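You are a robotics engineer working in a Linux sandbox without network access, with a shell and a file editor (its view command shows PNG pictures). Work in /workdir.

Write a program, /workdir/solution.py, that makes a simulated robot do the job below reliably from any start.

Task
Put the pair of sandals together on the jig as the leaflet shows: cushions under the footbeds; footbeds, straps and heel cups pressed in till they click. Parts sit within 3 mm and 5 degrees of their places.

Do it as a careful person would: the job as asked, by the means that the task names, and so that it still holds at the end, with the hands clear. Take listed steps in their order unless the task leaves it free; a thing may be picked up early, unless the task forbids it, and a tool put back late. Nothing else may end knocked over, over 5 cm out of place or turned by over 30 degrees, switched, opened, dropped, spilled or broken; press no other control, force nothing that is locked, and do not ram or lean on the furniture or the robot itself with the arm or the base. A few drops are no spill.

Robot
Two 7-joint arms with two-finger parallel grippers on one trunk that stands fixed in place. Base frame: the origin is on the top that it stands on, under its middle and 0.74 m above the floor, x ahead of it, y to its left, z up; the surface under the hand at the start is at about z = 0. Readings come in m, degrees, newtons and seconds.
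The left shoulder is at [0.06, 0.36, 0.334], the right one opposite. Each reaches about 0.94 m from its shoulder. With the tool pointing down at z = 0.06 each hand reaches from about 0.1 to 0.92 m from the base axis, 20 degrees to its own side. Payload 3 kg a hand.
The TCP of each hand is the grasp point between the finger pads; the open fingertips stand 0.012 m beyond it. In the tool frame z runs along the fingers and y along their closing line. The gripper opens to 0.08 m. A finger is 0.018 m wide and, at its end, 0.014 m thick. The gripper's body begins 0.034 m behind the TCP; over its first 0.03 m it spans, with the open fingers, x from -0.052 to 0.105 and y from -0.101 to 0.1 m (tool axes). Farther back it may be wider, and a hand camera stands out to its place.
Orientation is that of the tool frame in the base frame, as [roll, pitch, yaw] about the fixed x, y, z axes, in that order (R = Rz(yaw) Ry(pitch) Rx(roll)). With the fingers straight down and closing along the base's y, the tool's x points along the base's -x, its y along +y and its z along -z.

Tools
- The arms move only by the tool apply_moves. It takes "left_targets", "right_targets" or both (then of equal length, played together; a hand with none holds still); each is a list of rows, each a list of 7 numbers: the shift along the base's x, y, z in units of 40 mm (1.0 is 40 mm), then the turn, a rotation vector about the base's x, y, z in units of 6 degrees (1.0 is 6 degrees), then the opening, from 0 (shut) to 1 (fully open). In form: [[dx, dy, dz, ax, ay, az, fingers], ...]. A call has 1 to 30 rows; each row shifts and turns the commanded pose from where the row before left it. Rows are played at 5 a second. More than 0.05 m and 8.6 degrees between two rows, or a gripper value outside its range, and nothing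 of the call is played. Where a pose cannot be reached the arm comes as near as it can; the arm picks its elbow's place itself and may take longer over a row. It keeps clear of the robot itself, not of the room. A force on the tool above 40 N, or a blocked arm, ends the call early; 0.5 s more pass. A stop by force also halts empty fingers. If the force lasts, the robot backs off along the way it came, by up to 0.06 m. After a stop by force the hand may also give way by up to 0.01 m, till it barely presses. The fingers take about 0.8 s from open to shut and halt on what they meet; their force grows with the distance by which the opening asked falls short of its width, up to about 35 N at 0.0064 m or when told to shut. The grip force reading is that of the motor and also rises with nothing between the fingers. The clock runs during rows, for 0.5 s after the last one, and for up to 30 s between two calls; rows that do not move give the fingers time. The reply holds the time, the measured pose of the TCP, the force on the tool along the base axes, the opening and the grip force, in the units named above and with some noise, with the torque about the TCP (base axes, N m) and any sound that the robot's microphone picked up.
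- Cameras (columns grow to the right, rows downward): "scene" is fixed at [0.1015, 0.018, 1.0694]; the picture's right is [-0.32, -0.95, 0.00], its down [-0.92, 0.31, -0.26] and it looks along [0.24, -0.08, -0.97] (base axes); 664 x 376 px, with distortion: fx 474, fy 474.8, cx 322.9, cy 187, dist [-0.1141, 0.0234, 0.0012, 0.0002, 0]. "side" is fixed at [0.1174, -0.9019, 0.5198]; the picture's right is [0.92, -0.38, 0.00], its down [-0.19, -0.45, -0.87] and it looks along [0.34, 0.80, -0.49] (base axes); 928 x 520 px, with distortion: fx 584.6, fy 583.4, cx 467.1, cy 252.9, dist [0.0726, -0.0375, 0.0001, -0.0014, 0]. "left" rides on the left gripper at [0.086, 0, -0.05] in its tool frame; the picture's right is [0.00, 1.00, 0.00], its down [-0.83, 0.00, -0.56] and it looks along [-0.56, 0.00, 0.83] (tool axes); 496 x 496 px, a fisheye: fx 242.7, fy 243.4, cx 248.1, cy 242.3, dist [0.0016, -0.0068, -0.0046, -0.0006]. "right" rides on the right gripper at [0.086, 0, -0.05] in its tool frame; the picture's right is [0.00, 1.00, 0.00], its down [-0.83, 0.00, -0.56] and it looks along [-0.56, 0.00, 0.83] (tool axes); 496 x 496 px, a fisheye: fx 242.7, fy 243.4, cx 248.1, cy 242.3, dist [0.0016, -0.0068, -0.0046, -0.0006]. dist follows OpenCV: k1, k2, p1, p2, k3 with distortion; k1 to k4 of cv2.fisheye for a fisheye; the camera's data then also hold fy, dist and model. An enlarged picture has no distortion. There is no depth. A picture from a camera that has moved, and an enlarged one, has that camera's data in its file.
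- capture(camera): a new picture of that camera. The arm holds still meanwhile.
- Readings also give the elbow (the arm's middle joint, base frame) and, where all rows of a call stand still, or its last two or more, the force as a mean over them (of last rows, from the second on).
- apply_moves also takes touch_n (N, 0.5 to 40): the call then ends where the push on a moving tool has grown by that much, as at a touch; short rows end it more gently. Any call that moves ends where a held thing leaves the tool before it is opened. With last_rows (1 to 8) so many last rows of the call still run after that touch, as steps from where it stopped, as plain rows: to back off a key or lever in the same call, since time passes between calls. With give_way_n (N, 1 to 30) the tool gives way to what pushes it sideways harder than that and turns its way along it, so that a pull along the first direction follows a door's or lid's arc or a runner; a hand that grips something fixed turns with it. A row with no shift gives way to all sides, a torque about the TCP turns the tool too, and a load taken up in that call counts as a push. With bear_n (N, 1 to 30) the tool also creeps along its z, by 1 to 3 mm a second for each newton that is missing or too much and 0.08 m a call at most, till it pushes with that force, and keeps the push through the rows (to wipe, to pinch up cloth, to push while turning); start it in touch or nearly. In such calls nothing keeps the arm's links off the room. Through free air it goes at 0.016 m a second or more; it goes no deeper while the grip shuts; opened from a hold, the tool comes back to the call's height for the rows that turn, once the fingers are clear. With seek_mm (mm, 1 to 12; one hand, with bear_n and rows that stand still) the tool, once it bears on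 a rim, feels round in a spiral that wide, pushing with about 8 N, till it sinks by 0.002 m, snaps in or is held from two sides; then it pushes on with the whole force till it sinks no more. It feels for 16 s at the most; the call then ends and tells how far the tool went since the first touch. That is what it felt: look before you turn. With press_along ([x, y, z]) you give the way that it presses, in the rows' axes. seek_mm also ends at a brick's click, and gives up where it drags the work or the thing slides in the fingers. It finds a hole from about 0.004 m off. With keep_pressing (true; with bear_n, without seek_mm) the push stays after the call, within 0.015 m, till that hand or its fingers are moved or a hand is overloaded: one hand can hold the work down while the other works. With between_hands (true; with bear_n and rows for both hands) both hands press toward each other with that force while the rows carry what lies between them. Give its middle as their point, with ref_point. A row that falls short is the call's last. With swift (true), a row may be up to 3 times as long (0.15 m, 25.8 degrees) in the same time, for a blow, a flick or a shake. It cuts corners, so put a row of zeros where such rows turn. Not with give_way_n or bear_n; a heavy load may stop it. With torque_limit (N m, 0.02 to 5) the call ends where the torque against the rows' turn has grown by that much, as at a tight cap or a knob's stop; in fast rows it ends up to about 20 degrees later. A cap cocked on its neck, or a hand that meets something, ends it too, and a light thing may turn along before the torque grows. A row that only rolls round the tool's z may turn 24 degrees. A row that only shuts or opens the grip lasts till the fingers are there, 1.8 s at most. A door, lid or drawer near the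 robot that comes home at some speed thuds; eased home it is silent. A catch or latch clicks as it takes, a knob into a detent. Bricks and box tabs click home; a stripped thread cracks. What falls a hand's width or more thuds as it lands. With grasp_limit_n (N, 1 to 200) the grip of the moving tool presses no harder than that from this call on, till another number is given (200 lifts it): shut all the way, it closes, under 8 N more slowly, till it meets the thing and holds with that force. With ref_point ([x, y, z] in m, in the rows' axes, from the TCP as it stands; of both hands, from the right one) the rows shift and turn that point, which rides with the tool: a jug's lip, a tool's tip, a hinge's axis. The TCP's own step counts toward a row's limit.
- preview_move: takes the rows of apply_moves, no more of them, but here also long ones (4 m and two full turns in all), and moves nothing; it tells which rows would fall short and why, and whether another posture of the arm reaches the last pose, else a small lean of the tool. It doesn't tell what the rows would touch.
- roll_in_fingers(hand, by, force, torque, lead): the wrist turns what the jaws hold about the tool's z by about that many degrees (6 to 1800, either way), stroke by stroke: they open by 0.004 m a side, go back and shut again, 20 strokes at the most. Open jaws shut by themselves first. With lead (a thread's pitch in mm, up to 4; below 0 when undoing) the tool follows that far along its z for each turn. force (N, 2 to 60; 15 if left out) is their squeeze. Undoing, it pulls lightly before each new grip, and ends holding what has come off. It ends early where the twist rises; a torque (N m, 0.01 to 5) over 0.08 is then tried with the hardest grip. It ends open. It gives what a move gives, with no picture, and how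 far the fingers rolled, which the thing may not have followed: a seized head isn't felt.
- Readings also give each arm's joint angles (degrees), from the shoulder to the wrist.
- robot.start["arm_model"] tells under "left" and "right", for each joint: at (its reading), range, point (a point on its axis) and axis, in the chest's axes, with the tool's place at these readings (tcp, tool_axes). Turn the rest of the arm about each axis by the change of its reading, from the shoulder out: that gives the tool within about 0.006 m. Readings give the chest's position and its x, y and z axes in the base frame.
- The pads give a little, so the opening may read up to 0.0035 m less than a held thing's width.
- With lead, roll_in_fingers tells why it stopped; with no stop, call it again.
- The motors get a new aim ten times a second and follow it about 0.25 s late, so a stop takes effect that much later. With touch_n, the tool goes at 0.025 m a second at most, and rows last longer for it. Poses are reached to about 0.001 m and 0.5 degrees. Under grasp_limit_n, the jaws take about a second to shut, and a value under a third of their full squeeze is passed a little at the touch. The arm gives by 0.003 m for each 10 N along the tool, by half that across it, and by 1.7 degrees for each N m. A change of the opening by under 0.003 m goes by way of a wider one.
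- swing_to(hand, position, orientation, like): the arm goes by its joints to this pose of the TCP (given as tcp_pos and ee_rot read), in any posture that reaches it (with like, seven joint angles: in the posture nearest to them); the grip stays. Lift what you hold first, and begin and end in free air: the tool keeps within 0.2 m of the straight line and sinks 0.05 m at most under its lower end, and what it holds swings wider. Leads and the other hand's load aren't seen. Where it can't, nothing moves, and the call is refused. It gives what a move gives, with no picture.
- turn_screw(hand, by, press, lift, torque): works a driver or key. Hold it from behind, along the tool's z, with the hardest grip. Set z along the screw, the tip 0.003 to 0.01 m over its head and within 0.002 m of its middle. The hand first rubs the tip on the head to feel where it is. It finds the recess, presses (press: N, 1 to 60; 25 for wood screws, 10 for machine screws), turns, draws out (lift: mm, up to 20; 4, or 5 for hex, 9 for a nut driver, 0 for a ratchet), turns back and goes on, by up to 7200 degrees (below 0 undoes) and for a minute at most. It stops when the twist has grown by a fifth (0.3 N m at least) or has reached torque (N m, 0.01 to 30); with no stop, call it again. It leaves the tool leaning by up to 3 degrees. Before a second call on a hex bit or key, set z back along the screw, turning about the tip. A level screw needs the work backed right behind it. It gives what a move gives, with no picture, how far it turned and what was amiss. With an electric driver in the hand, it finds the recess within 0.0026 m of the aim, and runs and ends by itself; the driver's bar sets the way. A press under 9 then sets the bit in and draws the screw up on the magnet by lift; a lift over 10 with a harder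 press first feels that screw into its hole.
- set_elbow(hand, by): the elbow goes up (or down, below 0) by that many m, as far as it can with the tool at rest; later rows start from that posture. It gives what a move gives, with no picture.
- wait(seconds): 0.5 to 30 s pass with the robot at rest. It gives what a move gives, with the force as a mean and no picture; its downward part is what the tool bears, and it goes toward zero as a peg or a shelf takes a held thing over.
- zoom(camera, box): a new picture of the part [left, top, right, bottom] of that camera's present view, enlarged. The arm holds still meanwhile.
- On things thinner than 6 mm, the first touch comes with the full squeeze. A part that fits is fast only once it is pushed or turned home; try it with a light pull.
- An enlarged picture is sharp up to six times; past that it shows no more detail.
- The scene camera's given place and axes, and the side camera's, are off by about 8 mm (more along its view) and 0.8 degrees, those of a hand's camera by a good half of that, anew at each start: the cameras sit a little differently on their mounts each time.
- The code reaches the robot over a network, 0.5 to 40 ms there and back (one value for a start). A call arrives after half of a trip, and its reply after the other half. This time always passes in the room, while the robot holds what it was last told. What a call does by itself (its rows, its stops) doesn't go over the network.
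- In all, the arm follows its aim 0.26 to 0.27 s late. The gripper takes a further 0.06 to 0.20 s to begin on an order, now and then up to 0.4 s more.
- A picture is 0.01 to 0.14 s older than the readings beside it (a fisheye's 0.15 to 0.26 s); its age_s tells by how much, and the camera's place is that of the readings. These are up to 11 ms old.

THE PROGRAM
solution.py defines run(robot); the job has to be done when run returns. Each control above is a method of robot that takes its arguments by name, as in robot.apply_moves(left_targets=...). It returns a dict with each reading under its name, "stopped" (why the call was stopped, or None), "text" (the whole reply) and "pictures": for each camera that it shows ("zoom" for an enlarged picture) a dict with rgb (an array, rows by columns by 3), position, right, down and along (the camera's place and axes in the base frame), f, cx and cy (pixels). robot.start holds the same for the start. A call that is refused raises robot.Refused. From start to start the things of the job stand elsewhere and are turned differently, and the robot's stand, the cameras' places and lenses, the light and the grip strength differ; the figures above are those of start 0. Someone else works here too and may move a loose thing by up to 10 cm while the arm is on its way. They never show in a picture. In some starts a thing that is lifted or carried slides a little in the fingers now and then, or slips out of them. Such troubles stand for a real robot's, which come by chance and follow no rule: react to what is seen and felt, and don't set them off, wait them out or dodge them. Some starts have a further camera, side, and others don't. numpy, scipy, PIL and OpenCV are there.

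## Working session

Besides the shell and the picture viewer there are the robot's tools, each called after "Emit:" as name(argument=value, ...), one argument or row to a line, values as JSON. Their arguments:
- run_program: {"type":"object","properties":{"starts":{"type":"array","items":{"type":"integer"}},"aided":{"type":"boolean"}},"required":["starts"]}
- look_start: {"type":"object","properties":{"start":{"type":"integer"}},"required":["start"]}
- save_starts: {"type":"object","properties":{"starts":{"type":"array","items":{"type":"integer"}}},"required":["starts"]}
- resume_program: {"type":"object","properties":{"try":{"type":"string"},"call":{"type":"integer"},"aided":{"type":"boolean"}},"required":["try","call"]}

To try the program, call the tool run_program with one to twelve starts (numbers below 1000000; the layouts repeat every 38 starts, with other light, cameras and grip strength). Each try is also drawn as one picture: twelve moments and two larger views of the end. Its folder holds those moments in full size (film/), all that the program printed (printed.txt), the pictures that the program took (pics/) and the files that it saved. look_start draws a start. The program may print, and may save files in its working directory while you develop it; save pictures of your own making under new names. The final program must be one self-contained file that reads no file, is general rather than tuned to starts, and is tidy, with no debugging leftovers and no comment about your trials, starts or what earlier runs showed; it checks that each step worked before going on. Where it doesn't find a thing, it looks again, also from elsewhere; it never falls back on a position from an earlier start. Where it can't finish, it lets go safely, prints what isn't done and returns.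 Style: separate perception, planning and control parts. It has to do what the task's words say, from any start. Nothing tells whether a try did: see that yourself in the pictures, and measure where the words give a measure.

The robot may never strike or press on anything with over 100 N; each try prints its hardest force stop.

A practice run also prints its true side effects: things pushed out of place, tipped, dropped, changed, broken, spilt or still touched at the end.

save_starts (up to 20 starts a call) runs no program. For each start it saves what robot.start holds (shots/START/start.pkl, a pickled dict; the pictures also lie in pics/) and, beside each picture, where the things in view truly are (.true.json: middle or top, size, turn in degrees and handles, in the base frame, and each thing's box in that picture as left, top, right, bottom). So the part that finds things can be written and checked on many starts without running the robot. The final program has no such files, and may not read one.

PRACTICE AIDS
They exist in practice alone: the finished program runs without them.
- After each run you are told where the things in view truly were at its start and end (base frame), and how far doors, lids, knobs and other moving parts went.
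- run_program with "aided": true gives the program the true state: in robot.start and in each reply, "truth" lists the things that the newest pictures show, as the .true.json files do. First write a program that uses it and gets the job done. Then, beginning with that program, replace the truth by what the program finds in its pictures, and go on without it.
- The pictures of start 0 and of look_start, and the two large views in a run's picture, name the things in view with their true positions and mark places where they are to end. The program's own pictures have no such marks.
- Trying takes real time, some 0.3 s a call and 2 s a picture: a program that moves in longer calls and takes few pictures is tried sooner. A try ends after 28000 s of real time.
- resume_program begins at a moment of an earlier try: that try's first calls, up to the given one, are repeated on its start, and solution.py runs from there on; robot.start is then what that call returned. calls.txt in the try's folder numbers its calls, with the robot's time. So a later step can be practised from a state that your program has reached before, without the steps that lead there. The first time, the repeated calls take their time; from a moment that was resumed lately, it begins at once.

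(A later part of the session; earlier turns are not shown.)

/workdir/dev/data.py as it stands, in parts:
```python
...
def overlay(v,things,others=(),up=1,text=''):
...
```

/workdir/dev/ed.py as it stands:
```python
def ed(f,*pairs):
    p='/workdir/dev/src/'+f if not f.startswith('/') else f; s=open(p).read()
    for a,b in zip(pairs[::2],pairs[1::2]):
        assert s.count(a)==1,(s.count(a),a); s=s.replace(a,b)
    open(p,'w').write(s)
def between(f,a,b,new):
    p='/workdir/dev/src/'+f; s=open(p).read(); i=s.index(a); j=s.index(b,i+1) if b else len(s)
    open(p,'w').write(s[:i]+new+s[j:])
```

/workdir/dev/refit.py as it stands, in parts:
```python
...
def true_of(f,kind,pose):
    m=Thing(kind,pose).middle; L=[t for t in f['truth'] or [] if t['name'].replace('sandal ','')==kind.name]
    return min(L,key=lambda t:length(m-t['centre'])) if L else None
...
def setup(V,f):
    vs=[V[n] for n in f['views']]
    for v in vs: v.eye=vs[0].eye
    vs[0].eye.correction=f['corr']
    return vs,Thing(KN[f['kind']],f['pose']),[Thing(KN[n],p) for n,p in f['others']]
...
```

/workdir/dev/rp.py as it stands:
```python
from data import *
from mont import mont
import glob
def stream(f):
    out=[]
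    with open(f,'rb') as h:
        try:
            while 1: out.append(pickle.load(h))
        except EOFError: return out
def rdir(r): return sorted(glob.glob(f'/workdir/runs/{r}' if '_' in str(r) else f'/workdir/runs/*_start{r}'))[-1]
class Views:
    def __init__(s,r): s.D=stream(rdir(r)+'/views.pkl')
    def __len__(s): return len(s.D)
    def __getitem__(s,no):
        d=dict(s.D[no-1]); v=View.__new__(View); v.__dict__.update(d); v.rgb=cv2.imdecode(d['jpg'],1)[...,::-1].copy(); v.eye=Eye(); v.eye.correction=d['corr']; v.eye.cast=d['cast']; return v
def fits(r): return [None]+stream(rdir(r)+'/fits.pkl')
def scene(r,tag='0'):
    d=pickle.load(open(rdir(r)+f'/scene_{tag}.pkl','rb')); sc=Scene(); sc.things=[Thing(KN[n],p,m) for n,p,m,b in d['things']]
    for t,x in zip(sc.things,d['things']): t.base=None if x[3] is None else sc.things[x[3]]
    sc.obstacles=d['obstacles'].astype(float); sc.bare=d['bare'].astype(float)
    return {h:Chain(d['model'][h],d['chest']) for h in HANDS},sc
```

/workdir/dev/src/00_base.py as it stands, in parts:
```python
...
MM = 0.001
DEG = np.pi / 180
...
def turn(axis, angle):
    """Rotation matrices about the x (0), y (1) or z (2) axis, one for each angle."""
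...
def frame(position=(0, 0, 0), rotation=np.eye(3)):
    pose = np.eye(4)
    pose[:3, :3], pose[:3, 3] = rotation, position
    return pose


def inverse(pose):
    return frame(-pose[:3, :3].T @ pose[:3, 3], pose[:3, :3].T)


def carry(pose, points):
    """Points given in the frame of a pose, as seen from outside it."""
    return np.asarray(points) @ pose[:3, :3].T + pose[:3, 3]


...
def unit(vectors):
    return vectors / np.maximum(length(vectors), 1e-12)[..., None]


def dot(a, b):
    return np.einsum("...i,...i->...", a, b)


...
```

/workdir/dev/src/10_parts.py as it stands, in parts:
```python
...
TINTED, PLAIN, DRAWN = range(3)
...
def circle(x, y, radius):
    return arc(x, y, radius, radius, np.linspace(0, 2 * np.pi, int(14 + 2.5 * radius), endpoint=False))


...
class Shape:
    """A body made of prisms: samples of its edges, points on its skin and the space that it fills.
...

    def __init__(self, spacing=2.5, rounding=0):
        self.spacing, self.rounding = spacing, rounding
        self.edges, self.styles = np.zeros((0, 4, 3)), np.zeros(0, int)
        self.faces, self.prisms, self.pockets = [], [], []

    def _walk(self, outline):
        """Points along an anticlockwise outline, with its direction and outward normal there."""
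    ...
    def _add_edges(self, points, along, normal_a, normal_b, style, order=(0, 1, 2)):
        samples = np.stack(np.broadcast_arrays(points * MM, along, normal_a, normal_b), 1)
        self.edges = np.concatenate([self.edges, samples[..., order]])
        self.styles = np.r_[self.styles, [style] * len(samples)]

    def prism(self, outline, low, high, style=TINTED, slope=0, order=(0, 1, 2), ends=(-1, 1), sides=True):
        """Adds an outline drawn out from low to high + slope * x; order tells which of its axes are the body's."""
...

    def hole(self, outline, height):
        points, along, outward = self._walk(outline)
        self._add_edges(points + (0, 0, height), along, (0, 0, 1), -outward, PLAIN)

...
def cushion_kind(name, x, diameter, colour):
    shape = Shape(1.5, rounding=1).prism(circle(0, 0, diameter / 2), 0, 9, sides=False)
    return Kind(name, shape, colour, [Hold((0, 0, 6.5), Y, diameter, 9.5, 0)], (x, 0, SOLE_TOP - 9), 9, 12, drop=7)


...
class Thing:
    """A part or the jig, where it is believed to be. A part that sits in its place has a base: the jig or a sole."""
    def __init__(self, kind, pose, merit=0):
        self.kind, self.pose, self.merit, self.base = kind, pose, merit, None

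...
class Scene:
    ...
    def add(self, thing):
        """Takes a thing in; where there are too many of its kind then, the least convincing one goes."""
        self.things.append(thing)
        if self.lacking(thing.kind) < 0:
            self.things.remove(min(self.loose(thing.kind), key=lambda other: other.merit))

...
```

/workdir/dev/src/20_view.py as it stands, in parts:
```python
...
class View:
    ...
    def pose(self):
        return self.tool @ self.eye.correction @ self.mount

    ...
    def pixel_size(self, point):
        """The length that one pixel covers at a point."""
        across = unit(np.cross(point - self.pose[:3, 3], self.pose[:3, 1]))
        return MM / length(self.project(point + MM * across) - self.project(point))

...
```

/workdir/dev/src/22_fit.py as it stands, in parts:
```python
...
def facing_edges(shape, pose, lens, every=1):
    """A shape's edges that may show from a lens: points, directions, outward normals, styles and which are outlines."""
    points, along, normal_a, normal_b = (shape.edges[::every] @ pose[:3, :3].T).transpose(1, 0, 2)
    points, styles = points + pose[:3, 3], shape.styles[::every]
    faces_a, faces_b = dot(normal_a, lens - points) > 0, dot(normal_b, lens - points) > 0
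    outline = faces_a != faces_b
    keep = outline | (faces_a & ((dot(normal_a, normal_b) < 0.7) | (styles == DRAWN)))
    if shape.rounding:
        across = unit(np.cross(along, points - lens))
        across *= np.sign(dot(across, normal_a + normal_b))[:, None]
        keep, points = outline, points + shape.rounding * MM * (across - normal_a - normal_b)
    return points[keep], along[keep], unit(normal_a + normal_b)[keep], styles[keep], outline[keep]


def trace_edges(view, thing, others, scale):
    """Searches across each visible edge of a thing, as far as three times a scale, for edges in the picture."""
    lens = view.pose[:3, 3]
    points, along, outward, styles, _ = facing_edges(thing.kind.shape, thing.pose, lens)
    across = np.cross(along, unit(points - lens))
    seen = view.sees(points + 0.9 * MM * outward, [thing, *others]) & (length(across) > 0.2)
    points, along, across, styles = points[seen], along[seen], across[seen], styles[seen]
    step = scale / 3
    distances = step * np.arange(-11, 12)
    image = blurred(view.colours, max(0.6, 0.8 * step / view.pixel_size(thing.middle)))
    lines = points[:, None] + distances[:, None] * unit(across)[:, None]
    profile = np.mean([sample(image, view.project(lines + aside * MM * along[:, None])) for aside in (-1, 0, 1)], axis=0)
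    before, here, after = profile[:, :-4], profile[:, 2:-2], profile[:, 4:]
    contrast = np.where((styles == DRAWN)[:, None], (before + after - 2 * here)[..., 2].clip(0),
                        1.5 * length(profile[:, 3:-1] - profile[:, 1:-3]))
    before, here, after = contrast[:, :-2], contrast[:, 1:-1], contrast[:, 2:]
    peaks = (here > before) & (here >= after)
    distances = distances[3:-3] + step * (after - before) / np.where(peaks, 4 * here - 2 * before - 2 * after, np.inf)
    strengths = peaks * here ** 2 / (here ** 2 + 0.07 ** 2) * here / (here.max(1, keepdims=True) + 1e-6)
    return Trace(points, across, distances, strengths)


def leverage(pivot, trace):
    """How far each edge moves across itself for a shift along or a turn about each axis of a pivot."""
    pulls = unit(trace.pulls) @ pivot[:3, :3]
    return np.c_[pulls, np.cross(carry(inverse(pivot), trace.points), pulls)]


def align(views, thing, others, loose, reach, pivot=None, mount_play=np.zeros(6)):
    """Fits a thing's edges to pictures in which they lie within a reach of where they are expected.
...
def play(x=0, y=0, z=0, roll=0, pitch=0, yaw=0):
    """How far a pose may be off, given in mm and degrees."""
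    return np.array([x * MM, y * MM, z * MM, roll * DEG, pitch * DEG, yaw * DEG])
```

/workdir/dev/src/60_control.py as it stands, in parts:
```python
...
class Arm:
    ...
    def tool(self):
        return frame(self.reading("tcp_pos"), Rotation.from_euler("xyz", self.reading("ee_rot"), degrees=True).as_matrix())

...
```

```bash
cd /workdir/dev; cat > t1.py <<'E'
from refit import *
ims=[]
for r,n in (('021_start11',24),('021_start11',34)):
    V=Views(r); f=fits(r)[n]; vs,t,o=setup(V,f); m=align(vs,t,o,f['loose'],f['reach'],f['pivot'])
    ims.append(overlay(vs[0],[Thing(t.kind,m.pose)],o,up=3)[250:1150,230:1260])
    tr=trace_edges(vs[0],Thing(t.kind,m.pose),o,.3*MM); print(tr.distances[np.arange(len(tr.points)),tr.strengths.argmax(1)]/MM)
    print((inverse(vs[0].tool)@m.pose)[:3]*[1,1,1,1000], vs[0].focal, vs[0].centre)
cv2.imwrite('/workdir/pics/m1.png',np.hstack(ims))
E
python t1.py
```

```text
[-0.16  0.13  0.11  0.03  0.    0.   -0.01 -0.    0.01  0.01  0.01  0.01  0.   -0.   -0.01  0.01  0.1   0.09  0.11  0.08  0.04  0.01 -0.02 -0.04 -0.06 -0.06 -0.05 -0.04 -0.02 -0.    0.02  0.04  0.09
  0.13]
[[ 0.   -1.   -0.02 -2.08]
 [-1.    0.   -0.   -0.03]
 [ 0.    0.02 -1.   19.53]] [1036.1 1036.1] [216.4 -79. ]
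[-0.25 -0.23 -0.22 -0.16  0.19  0.13  0.03  0.03  0.05  0.05  0.04  0.03  0.04  0.03  0.02  0.01  0.   -0.17 -0.44 -0.19 -0.2   0.09  0.07  0.02 -0.02 -0.03 -0.07 -0.1  -0.12 -0.12 -0.11 -0.1  -0.07
 -0.07 -0.03  0.01  0.06  0.1   0.13  0.23  0.12  0.14 -0.07  0.02]
[[-0.87 -0.5  -0.02 -0.16]
 [-0.5   0.87  0.   -0.56]
 [ 0.01  0.01 -1.   16.6 ]] [799.9 799.9] [266.2 -44.6]
```

View /workdir/pics/m1.png

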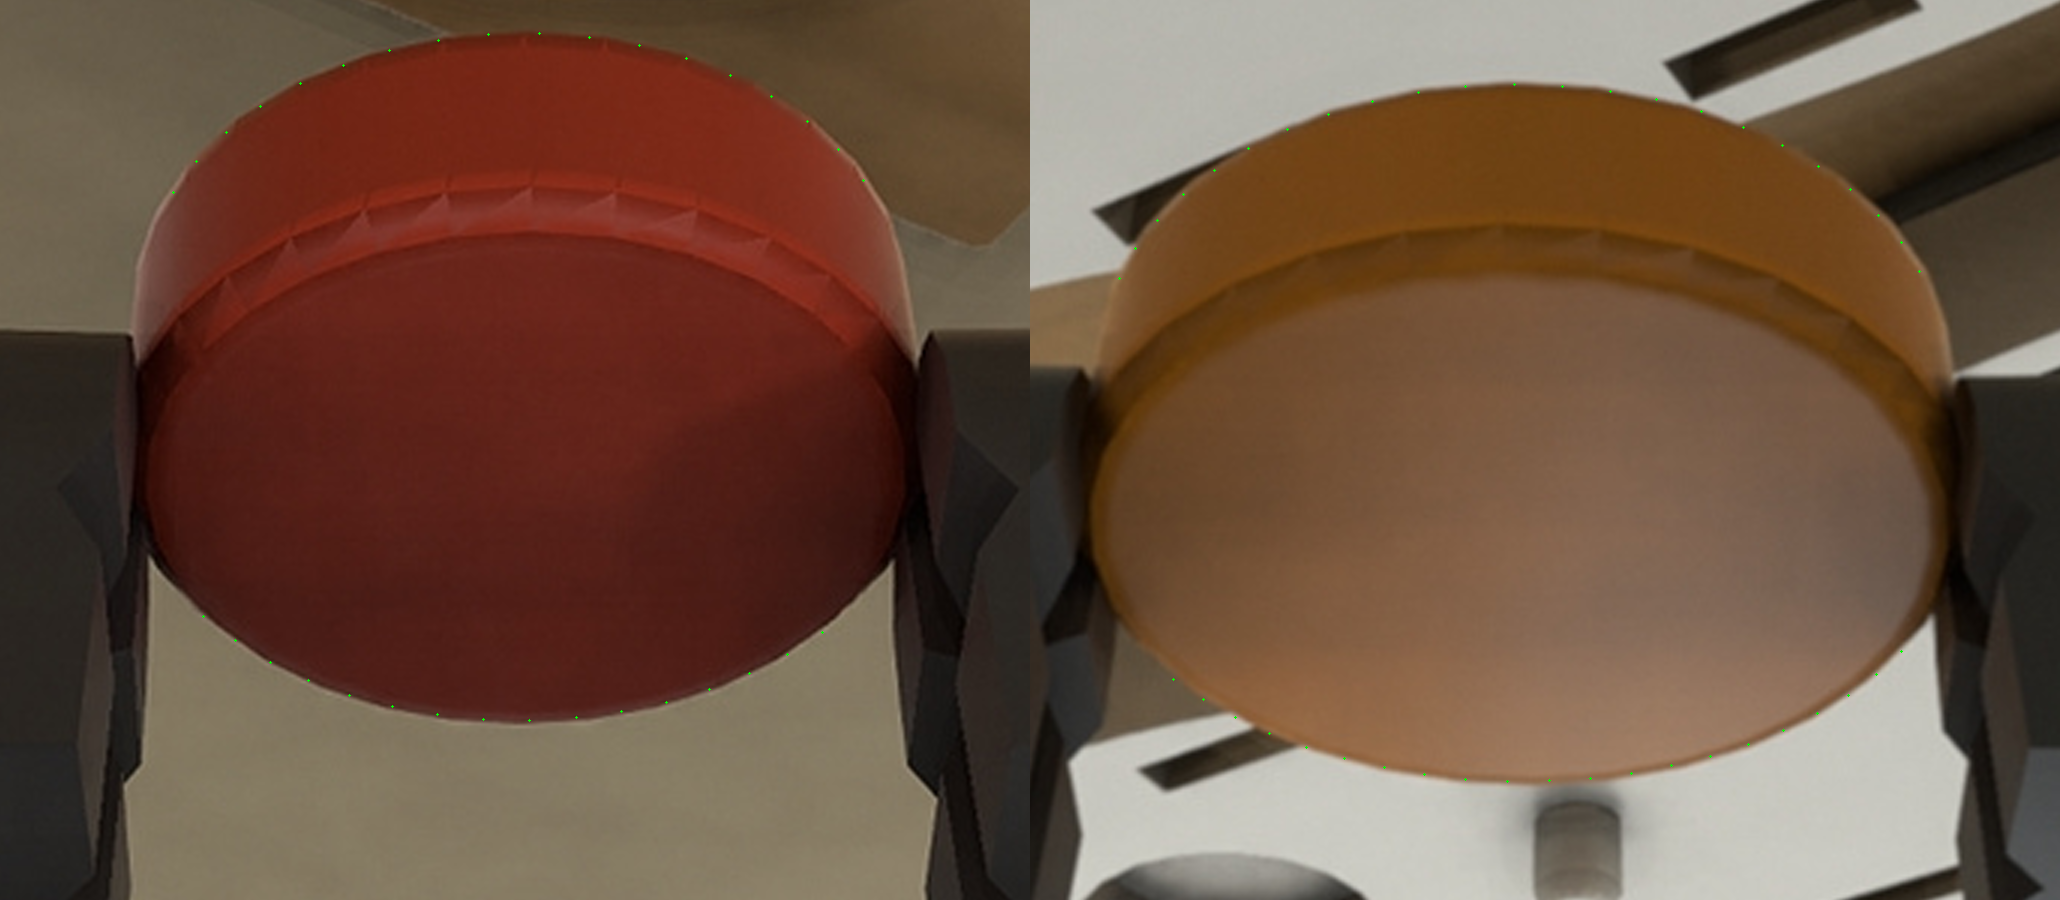

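```bash
cd /workdir/dev; python - <<'E'
from ed import *
ed('10_parts.py',
"""    def __init__(self, spacing=2.5, rounding=0):
        self.spacing, self.rounding = spacing, rounding
""","""    def __init__(self, spacing=2.5):
        self.spacing = spacing
""",
"""    def hole(self, outline, height):""","""    def chamfer(self, outline, height, size):
        points, along, outward = self._walk(outline)
        self._add_edges(points + (height - size) * Z, along, outward, unit(outward + Z), TINTED)
        self._add_edges(points + height * Z - size * outward, along, Z, unit(outward + Z), TINTED)

    def hole(self, outline, height):""",
"""    shape = Shape(1.5, rounding=1).prism(circle(0, 0, diameter / 2), 0, 9, sides=False)
""","""    outline = circle(0, 0, diameter / 2 - 0.1)
    shape = Shape(1.5).prism(outline, 0, 9, ends=(-1,), sides=False)
    shape.chamfer(outline, 9, 1.5)
""")
ed('22_fit.py',"""    if shape.rounding:
        across = unit(np.cross(along, points - lens))
        across *= np.sign(dot(across, normal_a + normal_b))[:, None]
        keep, points = outline, points + shape.rounding * MM * (across - normal_a - normal_b)
""","","< 0.7) |","< 0.75) |","points + 0.9 * MM * outward","points + 1.3 * MM * outward")
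E
cat > resid.py <<'E'
from refit import *
# linear least squares: pose corrections per fit + offsets of each edge class along both face normals
def rows(v,t,o,cls):
    sh=t.kind.shape; tr=trace_edges(v,t,o,max(.3*MM,1.3*v.pixel_size(t.middle)))
    loc=carry(inverse(t.pose),tr.points); idx=cKDTree(sh.edges[:,0]).query(loc)[1]
    w=tr.strengths*np.exp(-.5*(tr.distances/(.7*MM))**2); k=w.argmax(1); d=tr.distances[np.arange(len(k)),k]/MM; ok=w.max(1)>.35
    a=unit(tr.pulls)@t.pose[:3,:3]; L=leverage(frame(t.middle),tr)*[1,1,1,1000*DEG,1000*DEG,1000*DEG]
    return L[ok],d[ok],idx[ok],a[ok]
def solve(data,names,free,prior=None):
    n=len(names); N=n+sum(len(f) for f in free); A=[];b=[];c=n
    for (L,d,P),f in zip(data,free):
        M=np.zeros((len(d),N)); M[:,:n]=P; M[:,c:c+len(f)]=L[:,f]; c+=len(f); A.append(M); b.append(d)
    A=np.vstack(A); b=np.concatenate(b); w=np.ones(len(b))
    for _ in range(8):
        H=(A.T*w)@A+.02*np.eye(N); x=np.linalg.solve(H,(A.T*w)@b); r=b-A@x; w=1/(1+(r/.15)**2)
    sd=.15*np.sqrt(np.diag(np.linalg.inv(H)))
    print(' | '.join(f'{a} {v:.2f}±{s:.2f}' for a,v,s in zip(names,x,sd)),'mad',np.median(np.abs(r)).round(3)); return x
def on_floor(t,z):
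    yaw=np.arctan2(t.pose[1,0],t.pose[0,0]); return Thing(t.kind,frame((*t.pose[:2,3],z),turn(2,yaw)))
E
cat > t1.py <<'E'
from resid import *
for name in ('heel cushion','ball cushion'):
  data=[];free=[]
  for r in ('021_start11','021_start3'):
    V=Views(r)
    for n,f in enumerate(fits(r)):
        if not f or f['kind']!=name: continue
        vs,t,o=setup(V,f); t.pose=f['out'][0]; T=true_of(f,t.kind,t.pose)
        if f['who']=='track':
            if T['centre'][2]>.01: continue
            t=on_floor(t,0); t.pose=align(vs,t,o,play(2,2),1.5*MM).pose; fr=[0,1]
        else:
            continue
        L,d,i,a=rows(vs[0],t,o,None); E=t.kind.shape.edges[i]; z=E[:,0,2]/MM; rad=dot(a,unit(E[:,0]*(1,1,0)))
        P=np.c_[rad*(z<1),rad*(abs(z-7.5)<.5),a[:,2]*(abs(z-7.5)<.5),rad*(z>8.6),a[:,2]*(z>8.6)]
        data.append((L,d,P)); free.append(fr)
  solve(data,'r0 r1 z1 r2 z2'.split(),free)
for name in ('left sole','right sole'):
 for r in ('020_start11','021_start11','021_start3'):
    data=[];free=[]
    V=Views(r)
    for n,f in enumerate(fits(r)):
        if not f or f['kind']!=name or f['who']!='track': continue
        vs,t,o=setup(V,f); t.pose=f['out'][0]
        t=on_floor(t,.021*(t.pose[2,3]>.01)); t.pose=align(vs,t,o,play(2,2,0,0,0,2),1.5*MM).pose; fr=[0,1,5]
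        L,d,i,a=rows(vs[0],t,o,None); E=t.kind.shape.edges[i]; st=t.kind.shape.styles[i]; p=E[:,0]/MM; z=p[:,2]; rad=dot(a,E[:,3])
        pock=(st==PLAIN)&(z<21)&(abs(p[:,1])<20)&(p[:,0]>-80); slot=(st==PLAIN)&(z<21)&~pock
        P=np.c_[rad*(z<1),rad*(st==TINTED)*(z>1),a[:,2]*(z>1),a[:,2]*(z<1),rad*pock,rad*slot,slot*a[:,1]*np.sign(p[:,1]),slot*a[:,0]*p[:,0]/50,rad*(z>21),a[:,2]*(z>21)]
        data.append((L,d,P)); free.append(fr)
    solve(data,'bot top ztop zbot pock slot sloty slotx stud zstud'.split(),free)
E
python t1.py;python refit.py 021_start3 cushion load; python refit.py 021_start11 cushion load
```

```text
r0 0.27±0.04 | r1 0.29±0.02 | z1 -0.67±0.06 | r2 0.60±0.01 | z2 -0.65±0.06 mad 0.08
r0 0.14±0.05 | r1 0.28±0.02 | z1 -0.52±0.10 | r2 0.58±0.02 | z2 -0.22±0.09 mad 0.105
bot -0.49±0.07 | top 0.15±0.01 | ztop 0.93±0.02 | zbot 1.14±0.81 | pock 0.22±0.01 | slot 0.14±0.01 | sloty 0.02±0.01 | slotx -0.02±0.02 | stud -0.01±0.03 | zstud -0.53±0.04 mad 0.072
bot -0.40±0.07 | top 0.19±0.01 | ztop 0.66±0.02 | zbot 1.25±0.87 | pock 0.18±0.01 | slot 0.14±0.01 | sloty 0.09±0.01 | slotx 0.02±0.01 | stud -0.04±0.02 | zstud -0.30±0.04 mad 0.088
bot -0.05±0.07 | top 0.18±0.01 | ztop 1.01±0.02 | zbot 3.41±0.57 | pock 0.31±0.01 | slot 0.24±0.01 | sloty 0.03±0.01 | slotx -0.03±0.02 | stud -0.05±0.03 | zstud -0.49±0.05 mad 0.095
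bot -0.69±0.08 | top 0.04±0.02 | ztop 1.03±0.03 | zbot 0.55±0.87 | pock 0.24±0.01 | slot 0.15±0.01 | sloty 0.00±0.01 | slotx -0.04±0.02 | stud 0.21±0.06 | zstud -0.38±0.06 mad 0.087
bot -0.75±0.07 | top 0.01±0.02 | ztop 1.27±0.03 | zbot 1.25±0.84 | pock 0.25±0.01 | slot 0.15±0.01 | sloty -0.02±0.01 | slotx -0.06±0.02 | stud 0.10±0.05 | zstud -0.31±0.06 mad 0.088
bot -0.23±0.07 | top 0.03±0.02 | ztop 1.01±0.03 | zbot 4.21±0.54 | pock 0.13±0.01 | slot 0.04±0.01 | sloty 0.03±0.01 | slotx -0.02±0.02 | stud 0.16±0.04 | zstud -0.25±0.05 mad 0.059
23 measure_load heel cushion e0.81 old [0.7 1.3 0.5] yaw 0.0 tilt 0.3/3 new [ 2.5  2.  -0.4] yaw 0.0 tilt 1.8/3
24 measure_load heel cushion e0.66 old [0.2 0.4 1.5] yaw 0.0 tilt 1.2/3 new [ 2.6 -4.   3. ] yaw 0.0 tilt 13.5/3
26 measure_load heel cushion e0.79 old [-0.2  0.2  1.4] yaw 0.0 tilt 0.5/3 new [-1.4  2.5  0.1] yaw 0.0 tilt 2.4/3
31 measure_load heel cushion e0.86 old [-0.1 -0.2  1.5] yaw 0.0 tilt 1.3/0 new [-3.3  1.6 -1. ] yaw 0.0 tilt 3.1/0
32 measure_load heel cushion e0.85 old [-1.5  0.1 -0.3] yaw 0.0 tilt 2.5/1 new [-2.6  0.1 -0.5] yaw 0.0 tilt 3.3/1
34 measure_load heel cushion e0.83 old [-0.6 -0.6 -0.3] yaw 0.0 tilt 0.6/1 new [-0.6 -0.7  0. ] yaw 0.0 tilt 1.1/1
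23 measure_load heel cushion e0.85 old [ 0.1 -0.3  1.9] yaw -0.0 tilt 2.0/0 new [-0.1  3.2 -0.6] yaw -0.0 tilt 3.3/0
24 measure_load heel cushion e0.85 old [ 0.3 -0.3  1.9] yaw -0.0 tilt 1.0/2 new [-1.7  3.  -0.8] yaw -0.0 tilt 5.0/2
26 measure_load heel cushion e0.83 old [ 0.6 -0.3  1.4] yaw -0.0 tilt 0.2/3 new [-1.3  2.7 -1. ] yaw -0.0 tilt 6.1/3
28 measure_load heel cushion e0.83 old [ 0.5 -0.8  1.4] yaw -0.0 tilt 1.6/5 new [-1.4  2.2 -0.9] yaw -0.0 tilt 8.2/5
33 measure_load ball cushion e0.82 old [ 0.1 -0.2  0.9] yaw 0.0 tilt 0.7/0 new [1.6 0.5 0. ] yaw 0.0 tilt 1.0/0
34 measure_load ball cushion e0.90 old [0.  1.8 2.6] yaw 0.0 tilt 2.5/1 new [-1.4 -0.9  0.4] yaw 0.0 tilt 1.4/1
36 measure_load ball cushion e0.87 old [0.6 2.1 2.1] yaw 0.0 tilt 0.5/3 new [-1.3 -0.8 -0.2] yaw 0.0 tilt 4.3/3
41 measure_load ball cushion e0.87 old [ 0.2  0.4 -0.3] yaw -0.0 tilt 2.6/0 new [0.5 0.4 0.2] yaw -0.0 tilt 2.0/0
42 measure_load ball cushion e0.90 old [-0.4 -0.  -0.4] yaw -0.0 tilt 0.7/3 new [-0.7 -0.2 -0.1] yaw -0.0 tilt 0.7/3
44 measure_load ball cushion e0.91 old [1.5 1.3 1.9] yaw -0.0 tilt 6.3/2 new [2.8 2.3 6.4] yaw -0.0 tilt 0.8/2
46 measure_load ball cushion e0.90 old [1.2 1.1 1.5] yaw -0.0 tilt 4.6/2 new [2.7 2.1 7. ] yaw -0.0 tilt 2.6/2
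48 measure_load ball cushion e0.83 old [0.1 0.8 1.4] yaw -0.0 tilt 4.1/1 new [-0.2  0.5  1.7] yaw -0.0 tilt 2.7/1
```

```bash
cd /workdir/dev; cat > t2.py <<'E'
from resid import *
S=set()
for r in ('021_start11','021_start3'):
    for f in fits(r)[1:]:
        for t in f['truth'] or []:
            if t['tilt']==0 and t['centre'][2]<.05: S.add((t['name'],t['centre'][2],tuple(t['foot_top_z']),t['size'][2]))
for s in sorted(S): print(s)
for r in ('020_start11','021_start11','021_start3'):
    data=[];free=[]
    V=Views(r)
    for n,f in enumerate(fits(r)):
        if not f or f['kind']!='jig': continue
        vs,t,o=setup(V,f); 
        if f['who']=='calibrate':
            t.pose=align(vs,t,o,f['loose'],f['reach'],mount_play=play(6,6,6,.7,.7,.7)).pose
        else: continue
        LL=[]
        for v in vs:
            L,d,i,a=rows(v,t,o,None); E=t.kind.shape.edges[i]; st=t.kind.shape.styles[i]; p=E[:,0]/MM; z=p[:,2]; rad=dot(a,np.cross(E[:,1],Z)); vert=E[:,1,2]>.5
            pw=carry(t.pose,E[:,0]); aw=a@t.pose[:3,:3].T@v.tool[:3,:3]; M=-np.c_[aw,np.cross(carry(inverse(v.tool),pw),aw)*1000*DEG]
            top=(st==TINTED)*(z>20.5)
            P=np.c_[top*rad*(abs(E[:,1,1])>.5),top*rad*(abs(E[:,1,0])>.5),a[:,2]*(z<.1),a[:,2]*(st==DRAWN),rad*(st==DRAWN),a[:,2]*(z>30),rad*(z>30),M]
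            LL.append((L,d,P))
        solve([tuple(map(np.concatenate,zip(*LL)))],'sx sy zbot zline rline zpin rpin mx my mz rx ry rz'.split(),[[0,1,5]])
E
python t2.py
```

```text
('ankle strap', 0.032, (0.0, 0.065), 0.064)
('ball cushion', 0.005, (0.0, 0.009), 0.009)
('ball cushion', 0.036, (0.032, 0.041), 0.009)
('heel cup', 0.026, (0.0, 0.051), 0.051)
('heel cushion', 0.005, (0.0, 0.009), 0.009)
('heel cushion', 0.036, (0.032, 0.041), 0.009)
('heel cushion', 0.045, (0.041, 0.05), 0.009)
('instep strap', 0.028, (0.0, 0.056), 0.055)
('left footbed', 0.004, (0.0, 0.008), 0.008)
('left sandal sole', 0.014, (0.0, 0.028), 0.028)
('left sandal sole', 0.035, (0.021, 0.049), 0.028)
('left sandal sole', 0.049, (0.034, 0.064), 0.028)
('left sandal sole', 0.049, (0.035, 0.063), 0.028)
('right footbed', 0.004, (0.0, 0.008), 0.008)
('right sandal sole', 0.014, (0.0, 0.028), 0.028)
('right sandal sole', 0.035, (0.021, 0.049), 0.028)
('sandal jig', 0.016, (0.0, 0.032), 0.032)
('toe strap', 0.022, (0.0, 0.044), 0.044)
sx -0.47±0.02 | sy -0.21±0.02 | zbot 3.60±0.58 | zline 0.68±0.04 | rline 0.06±0.01 | zpin -0.53±0.05 | rpin 0.16±0.01 | mx -0.19±0.05 | my -0.06±0.03 | mz 0.19±0.04 | rx -0.02±0.01 | ry 0.03±0.01 | rz -0.06±0.01 mad 0.176
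sx 0.05±0.02 | sy 0.06±0.02 | zbot 9.66±0.37 | zline 1.16±0.03 | rline 0.09±0.01 | zpin 0.36±0.05 | rpin -0.07±0.01 | mx -0.01±0.04 | my -0.06±0.02 | mz -0.58±0.03 | rx -0.02±0.00 | ry -0.02±0.01 | rz 0.01±0.00 mad 0.18
sx -0.44±0.02 | sy -0.29±0.02 | zbot 4.96±0.57 | zline 0.42±0.04 | rline 0.05±0.01 | zpin -0.77±0.05 | rpin 0.17±0.01 | mx -0.33±0.04 | my -0.03±0.03 | mz 0.36±0.03 | rx -0.01±0.01 | ry 0.06±0.01 | rz -0.09±0.01 mad 0.16
sx -0.13±0.02 | sy -0.10±0.02 | zbot 10.43±0.36 | zline 0.98±0.04 | rline 0.07±0.01 | zpin 0.04±0.05 | rpin -0.07±0.01 | mx -0.14±0.04 | my -0.05±0.02 | mz -0.35±0.03 | rx -0.02±0.01 | ry 0.01±0.01 | rz -0.00±0.00 mad 0.181
sx -0.46±0.02 | sy -0.65±0.02 | zbot 7.57±0.17 | zline 0.38±0.03 | rline 0.04±0.01 | zpin -0.72±0.05 | rpin 0.09±0.01 | mx -0.07±0.03 | my -0.03±0.02 | mz 0.50±0.03 | rx 0.00±0.01 | ry -0.03±0.01 | rz -0.04±0.00 mad 0.134
sx -0.27±0.02 | sy -0.09±0.02 | zbot 7.73±0.22 | zline 0.84±0.04 | rline 0.08±0.01 | zpin -0.17±0.05 | rpin 0.22±0.01 | mx -0.41±0.04 | my 0.24±0.03 | mz -0.10±0.03 | rx 0.05±0.01 | ry 0.08±0.01 | rz -0.04±0.00 mad 0.152
```

```bash
cd /workdir/dev; cat > jit.py <<'E'
import re,glob,sys,numpy as np
np.set_printoptions(precision=2,suppress=True,linewidth=200)
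seqs=[]
for f in glob.glob(f'/workdir/runs/{sys.argv[1]}*/dev.txt'):
    prev=None; seq=[]
    for l in open(f):
        m=re.match(r'\s*[\d.]+\s+(apply|swing) (?:(\d+)x \[([^\]]*)\] f\d+)?\s*(\{.*\})?\s*\[([^\]]*)\] F',l)
        if not m: continue
        p=np.array(eval(m[5]))*1000
        if m[1]=='apply' and prev is not None and 'stopped' not in l and 'bear' not in l:
            c=np.array(m[3].split(),float)
            if abs(c).max()>0: seq.append((np.linalg.norm(c),int(m[2]),p-prev-c,c))
        else: seqs.append(seq); seq=[]
        prev=p
A=[x for s in seqs for x in s]
for lo,hi in ((0,.7),(.7,1.2),(1.2,2),(2,6),(6,25),(25,45),(45,200)):
    e=np.array([x[2] for x in A if lo<x[0]<=hi]); print(lo,hi,len(e),e.mean(0),e.std(0))
for lag in (1,2,3):
    a=np.array([(s[i][2],s[i+lag][2]) for s in seqs for i in range(len(s)-lag)]); print(lag,len(a),[np.corrcoef(a[:,0,k],a[:,1,k])[0,1].round(2) for k in range(3)])
a=np.array([(s[i][2],s[i+1][2]) for s in seqs for i in range(len(s)-1) if s[i][1]==1==s[i+1][1]]); print('small',len(a),[np.corrcoef(a[:,0,k],a[:,1,k])[0,1].round(2) for k in range(3)])
E
python jit.py 02; sed -n 60,75p /workdir/runs/021_start11/calls.txt | cut -c1-200; grep -n "slipped" -B3 /workdir/runs/021_start11/dev.txt | cut -c1-400; ls /workdir/runs/021_start11; du -sh /workdir/runs; df -h /workdir | tail -1
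```

```text
0 0.7 34 [-0.08 -0.01  0.12] [0.58 0.48 0.45]
0.7 1.2 42 [-0.    0.01 -0.01] [0.52 0.57 0.56]
1.2 2 26 [0.08 0.07 0.1 ] [0.45 0.4  0.49]
2 6 20 [ 0.17 -0.02 -0.09] [0.45 0.46 0.67]
6 25 19 [-0.1   0.18  0.11] [0.53 0.55 0.67]
25 45 47 [ 0.1  -0.03 -0.21] [0.8  0.95 0.91]
45 200 47 [-0.22 -0.35  0.06] [0.99 1.17 1.39]
1 171 [np.float64(-0.36), np.float64(-0.46), np.float64(-0.42)]
2 119 [np.float64(-0.22), np.float64(-0.18), np.float64(-0.08)]
3 85 [np.float64(0.11), np.float64(-0.02), np.float64(0.06)]
small 71 [np.float64(-0.24), np.float64(-0.32), np.float64(-0.39)]
60 59.2 s wait
61 59.2 s zoom
62 63.3 s swing_to
63 64.3 s wait
64 64.3 s zoom
65 70.3 s swing_to
66 71.3 s wait
67 71.3 s zoom
68 73.0 s swing_to
69 74.0 s wait
70 74.0 s capture
71 79.0 s swing_to
72 80.0 s wait
73 80.1 s zoom
74 82.6 s swing_to
75 87.3 s swing_to
158-  299.8     apply 4x [ -0.9  -0.4 -19.4] f42 {'touch_n': 6} [0.3098, 0.2348, 0.0177] F [-1.0, -1.3, 0.0] op 0.042   
159-  301.2     apply 1x [0. 0. 0.] f0  [0.3098, 0.2348, 0.0176] F [-0.1, 1.0, -0.5] op 0.0263   
160-  302.5     apply 3x [ 0.  0. 50.] f0  [0.3096, 0.2341, 0.0684] F [-0.1, -0.3, 0.1] op 0.0084   
161:  302.5 SETBACK in pick : the heel cushion slipped out of the fingers
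calls.txt
dev.txt
film
film.png
fits
fits.pkl
pics
printed.txt
scene_0.pkl
scene_end.pkl
solution.py
views.pkl
753M	/workdir/runs
/dev/vda        252G  2.4G   79G   3% /
```

```bash
cd /workdir/dev; cat > jit2.py <<'E'
import re,glob,sys,numpy as np
np.set_printoptions(precision=1,suppress=True,linewidth=200)
seqs=[]
for f in glob.glob(f'/workdir/runs/{sys.argv[1]}*/dev.txt'):
    cmd=None; seq=[]
    for l in open(f):
        m=re.match(r'\s*[\d.]+\s+(apply|swing) (?:(\d+)x \[([^\]]*)\] f\d+)?\s*(\{.*\})?\s*\[([^\]]*)\] F',l)
        if not m: continue
        p=np.array(eval(m[5]))*1000
        if m[1]=='apply' and cmd is not None and 'stopped' not in l and 'bear' not in l:
            c=np.array(m[3].split(),float); cmd=cmd+c
            if abs(c).max()>0: seq.append((round(np.linalg.norm(c)),p-cmd))
        else: seqs.append(seq); seq=[]; cmd=p
for k in range(9):
    a=np.array([s[k][1] for s in seqs if len(s)>k]); print(k,len(a),a.std(0).round(2).tolist())
for s in [s for s in seqs if len(s)>6][:8]: print(' '.join(f'{n}{e}' for n,e in s))
A=[x for s in seqs for x in s]
for lo,hi in ((-1,2),(2,25),(25,45),(45,200)):
    e=np.array([x[1] for x in A if lo<x[0]<=hi]); print(lo,hi,len(e),e.mean(0),e.std(0).round(2).tolist())
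E
python jit2.py 02; grep -rh "stopped in" /workdir/runs/0[01]*/printed.txt | sed 's/.*stopped in row [0-9]*//' | cut -c1-330 | sort | uniq -c | sort -rn | head -8
```

```text
0 64 [0.7, 1.03, 0.95]
1 52 [0.67, 0.72, 0.71]
2 34 [0.77, 0.72, 0.66]
3 31 [0.8, 0.81, 0.91]
4 22 [0.71, 0.64, 0.67]
5 19 [0.61, 0.69, 0.75]
6 9 [0.68, 0.53, 0.84]
7 4 [0.64, 0.21, 1.16]
8 0 nan
3[ 0.3  0.8 -0.1] 1[ 0.   0.7 -0.1] 30[-0.9 -0.1 -1.4] 19[-0.7  0.8 -1.2] 1[-0.5  1.5 -1.2] 1[-0.9  0.9 -1.2] 50[-0.6 -0.8  1.3]
5[-0.4  0.3  0.4] 31[ 0.5 -0.4  1.3] 21[-0.7 -0.1  0.5] 1[-1.1 -0.7  1.2] 1[0.  0.3 1.1] 1[-0.1  0.4  0.5] 51[1.1 0.4 0. ]
2[-0.1  1.3 -0.4] 1[-0.8  1.1 -0.5] 30[-1.1  0.7  0.1] 21[-0.5  0.3  0.8] 1[0.  0.  0.1] 1[ 0.3 -0.6  1.1] 1[ 0.2 -0.3  1.8] 50[-0.7 -1.1 -1.9]
30[ 0.4 -0.2  0. ] 20[ 0.  -0.4 -0.7] 1[ 0.4  0.5 -1.7] 1[-0.4  1.  -0.8] 1[-0.8  0.  -0.3] 1[-1.5  0.4 -0.8] 1[-1.3 -0.2 -0.8] 50[ 0.7 -0.7 -2.1]
3[1.4 0.5 0.7] 44[-0.7  1.3  0.3] 2[-0.3  0.7  0.4] 0[0.5 1.1 0.3] 1[-0.2  0.7  0.3] 0[-0.5  0.6  0.4] 0[0.3 0.8 1.4]
2[-0.3 -0.5 -0.2] 43[-0.2 -1.5  0.6] 5[-0.2 -1.2  0.6] 1[ 0.2 -0.8  1. ] 1[ 0.5 -0.6  0.8] 0[-0.  -0.9  0.8] 0[ 0.3 -0.5  0. ]
30[-0.4 -0.4  0.1] 20[-1.2 -0.9 -0.4] 1[-0.6 -1.4  0.2] 1[-0.3 -0.9 -0.5] 1[-1.1 -0.6  0.1] 1[-0.5 -1.6  0.5] 1[-0.5 -1.  -0.4] 50[-0.8 -0.6  0.5]
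2[ 0.7 -0.6  0.8] 44[0.8 0.  0.5] 2[ 0.9 -0.4  0.3] 0[0.7 0.7 0.7] 1[0.9 0.4 0. ] 1[ 1.  -0.7  0.3] 1[ 0.6 -0.3  0.4]
-1 2 108 [ 0.1 -0.   0.1] [0.64, 0.68, 0.63]
2 25 33 [ 0.1  0.  -0. ] [0.61, 0.68, 0.74]
25 45 47 [ 0.2  0.1 -0.1] [0.79, 0.97, 0.89]
45 200 47 [-0.  -0.2  0. ] [0.84, 0.98, 1.16]
      4  (left hand): the force on the tool changed by as much []
      3  (left hand): the force on the tool changed by as much as was asked; the commanded pose now lies on the row's line, as far along as the tool got"]
      2  (left hand): the force on the tool changed by as much ['heard: snap']
      2  (left hand): it sank and bears again, or is held from two sides; the commanded pose is now the measured one
      1  (right hand): the force on the tool changed by as much as was asked; the commanded pose now lies on the row's line, as far along as the tool got"]
      1  (left hand): it sank and bears again, or is held from ['the left tool went since the first touch: [0.0004, 0.0025, -0.0087]']
      1  (left hand): it sank and bears again, or is held from ['the left tool went since the first touch: [-0.0037, 0.0008, -0.0109]', 'heard: snap']
numpy/_core/_methods.py:222: RuntimeWarning: Degrees of freedom <= 0 for slice
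  ret = _var(a, axis=axis, dtype=dtype, out=out, ddof=ddof,
numpy/_core/_methods.py:180: RuntimeWarning: invalid value encountered in divide
  arrmean = um.true_divide(arrmean, div, out=arrmean,
numpy/_core/_methods.py:214: RuntimeWarning: invalid value encountered in scalar divide
  ret = ret.dtype.type(ret / rcount)
```

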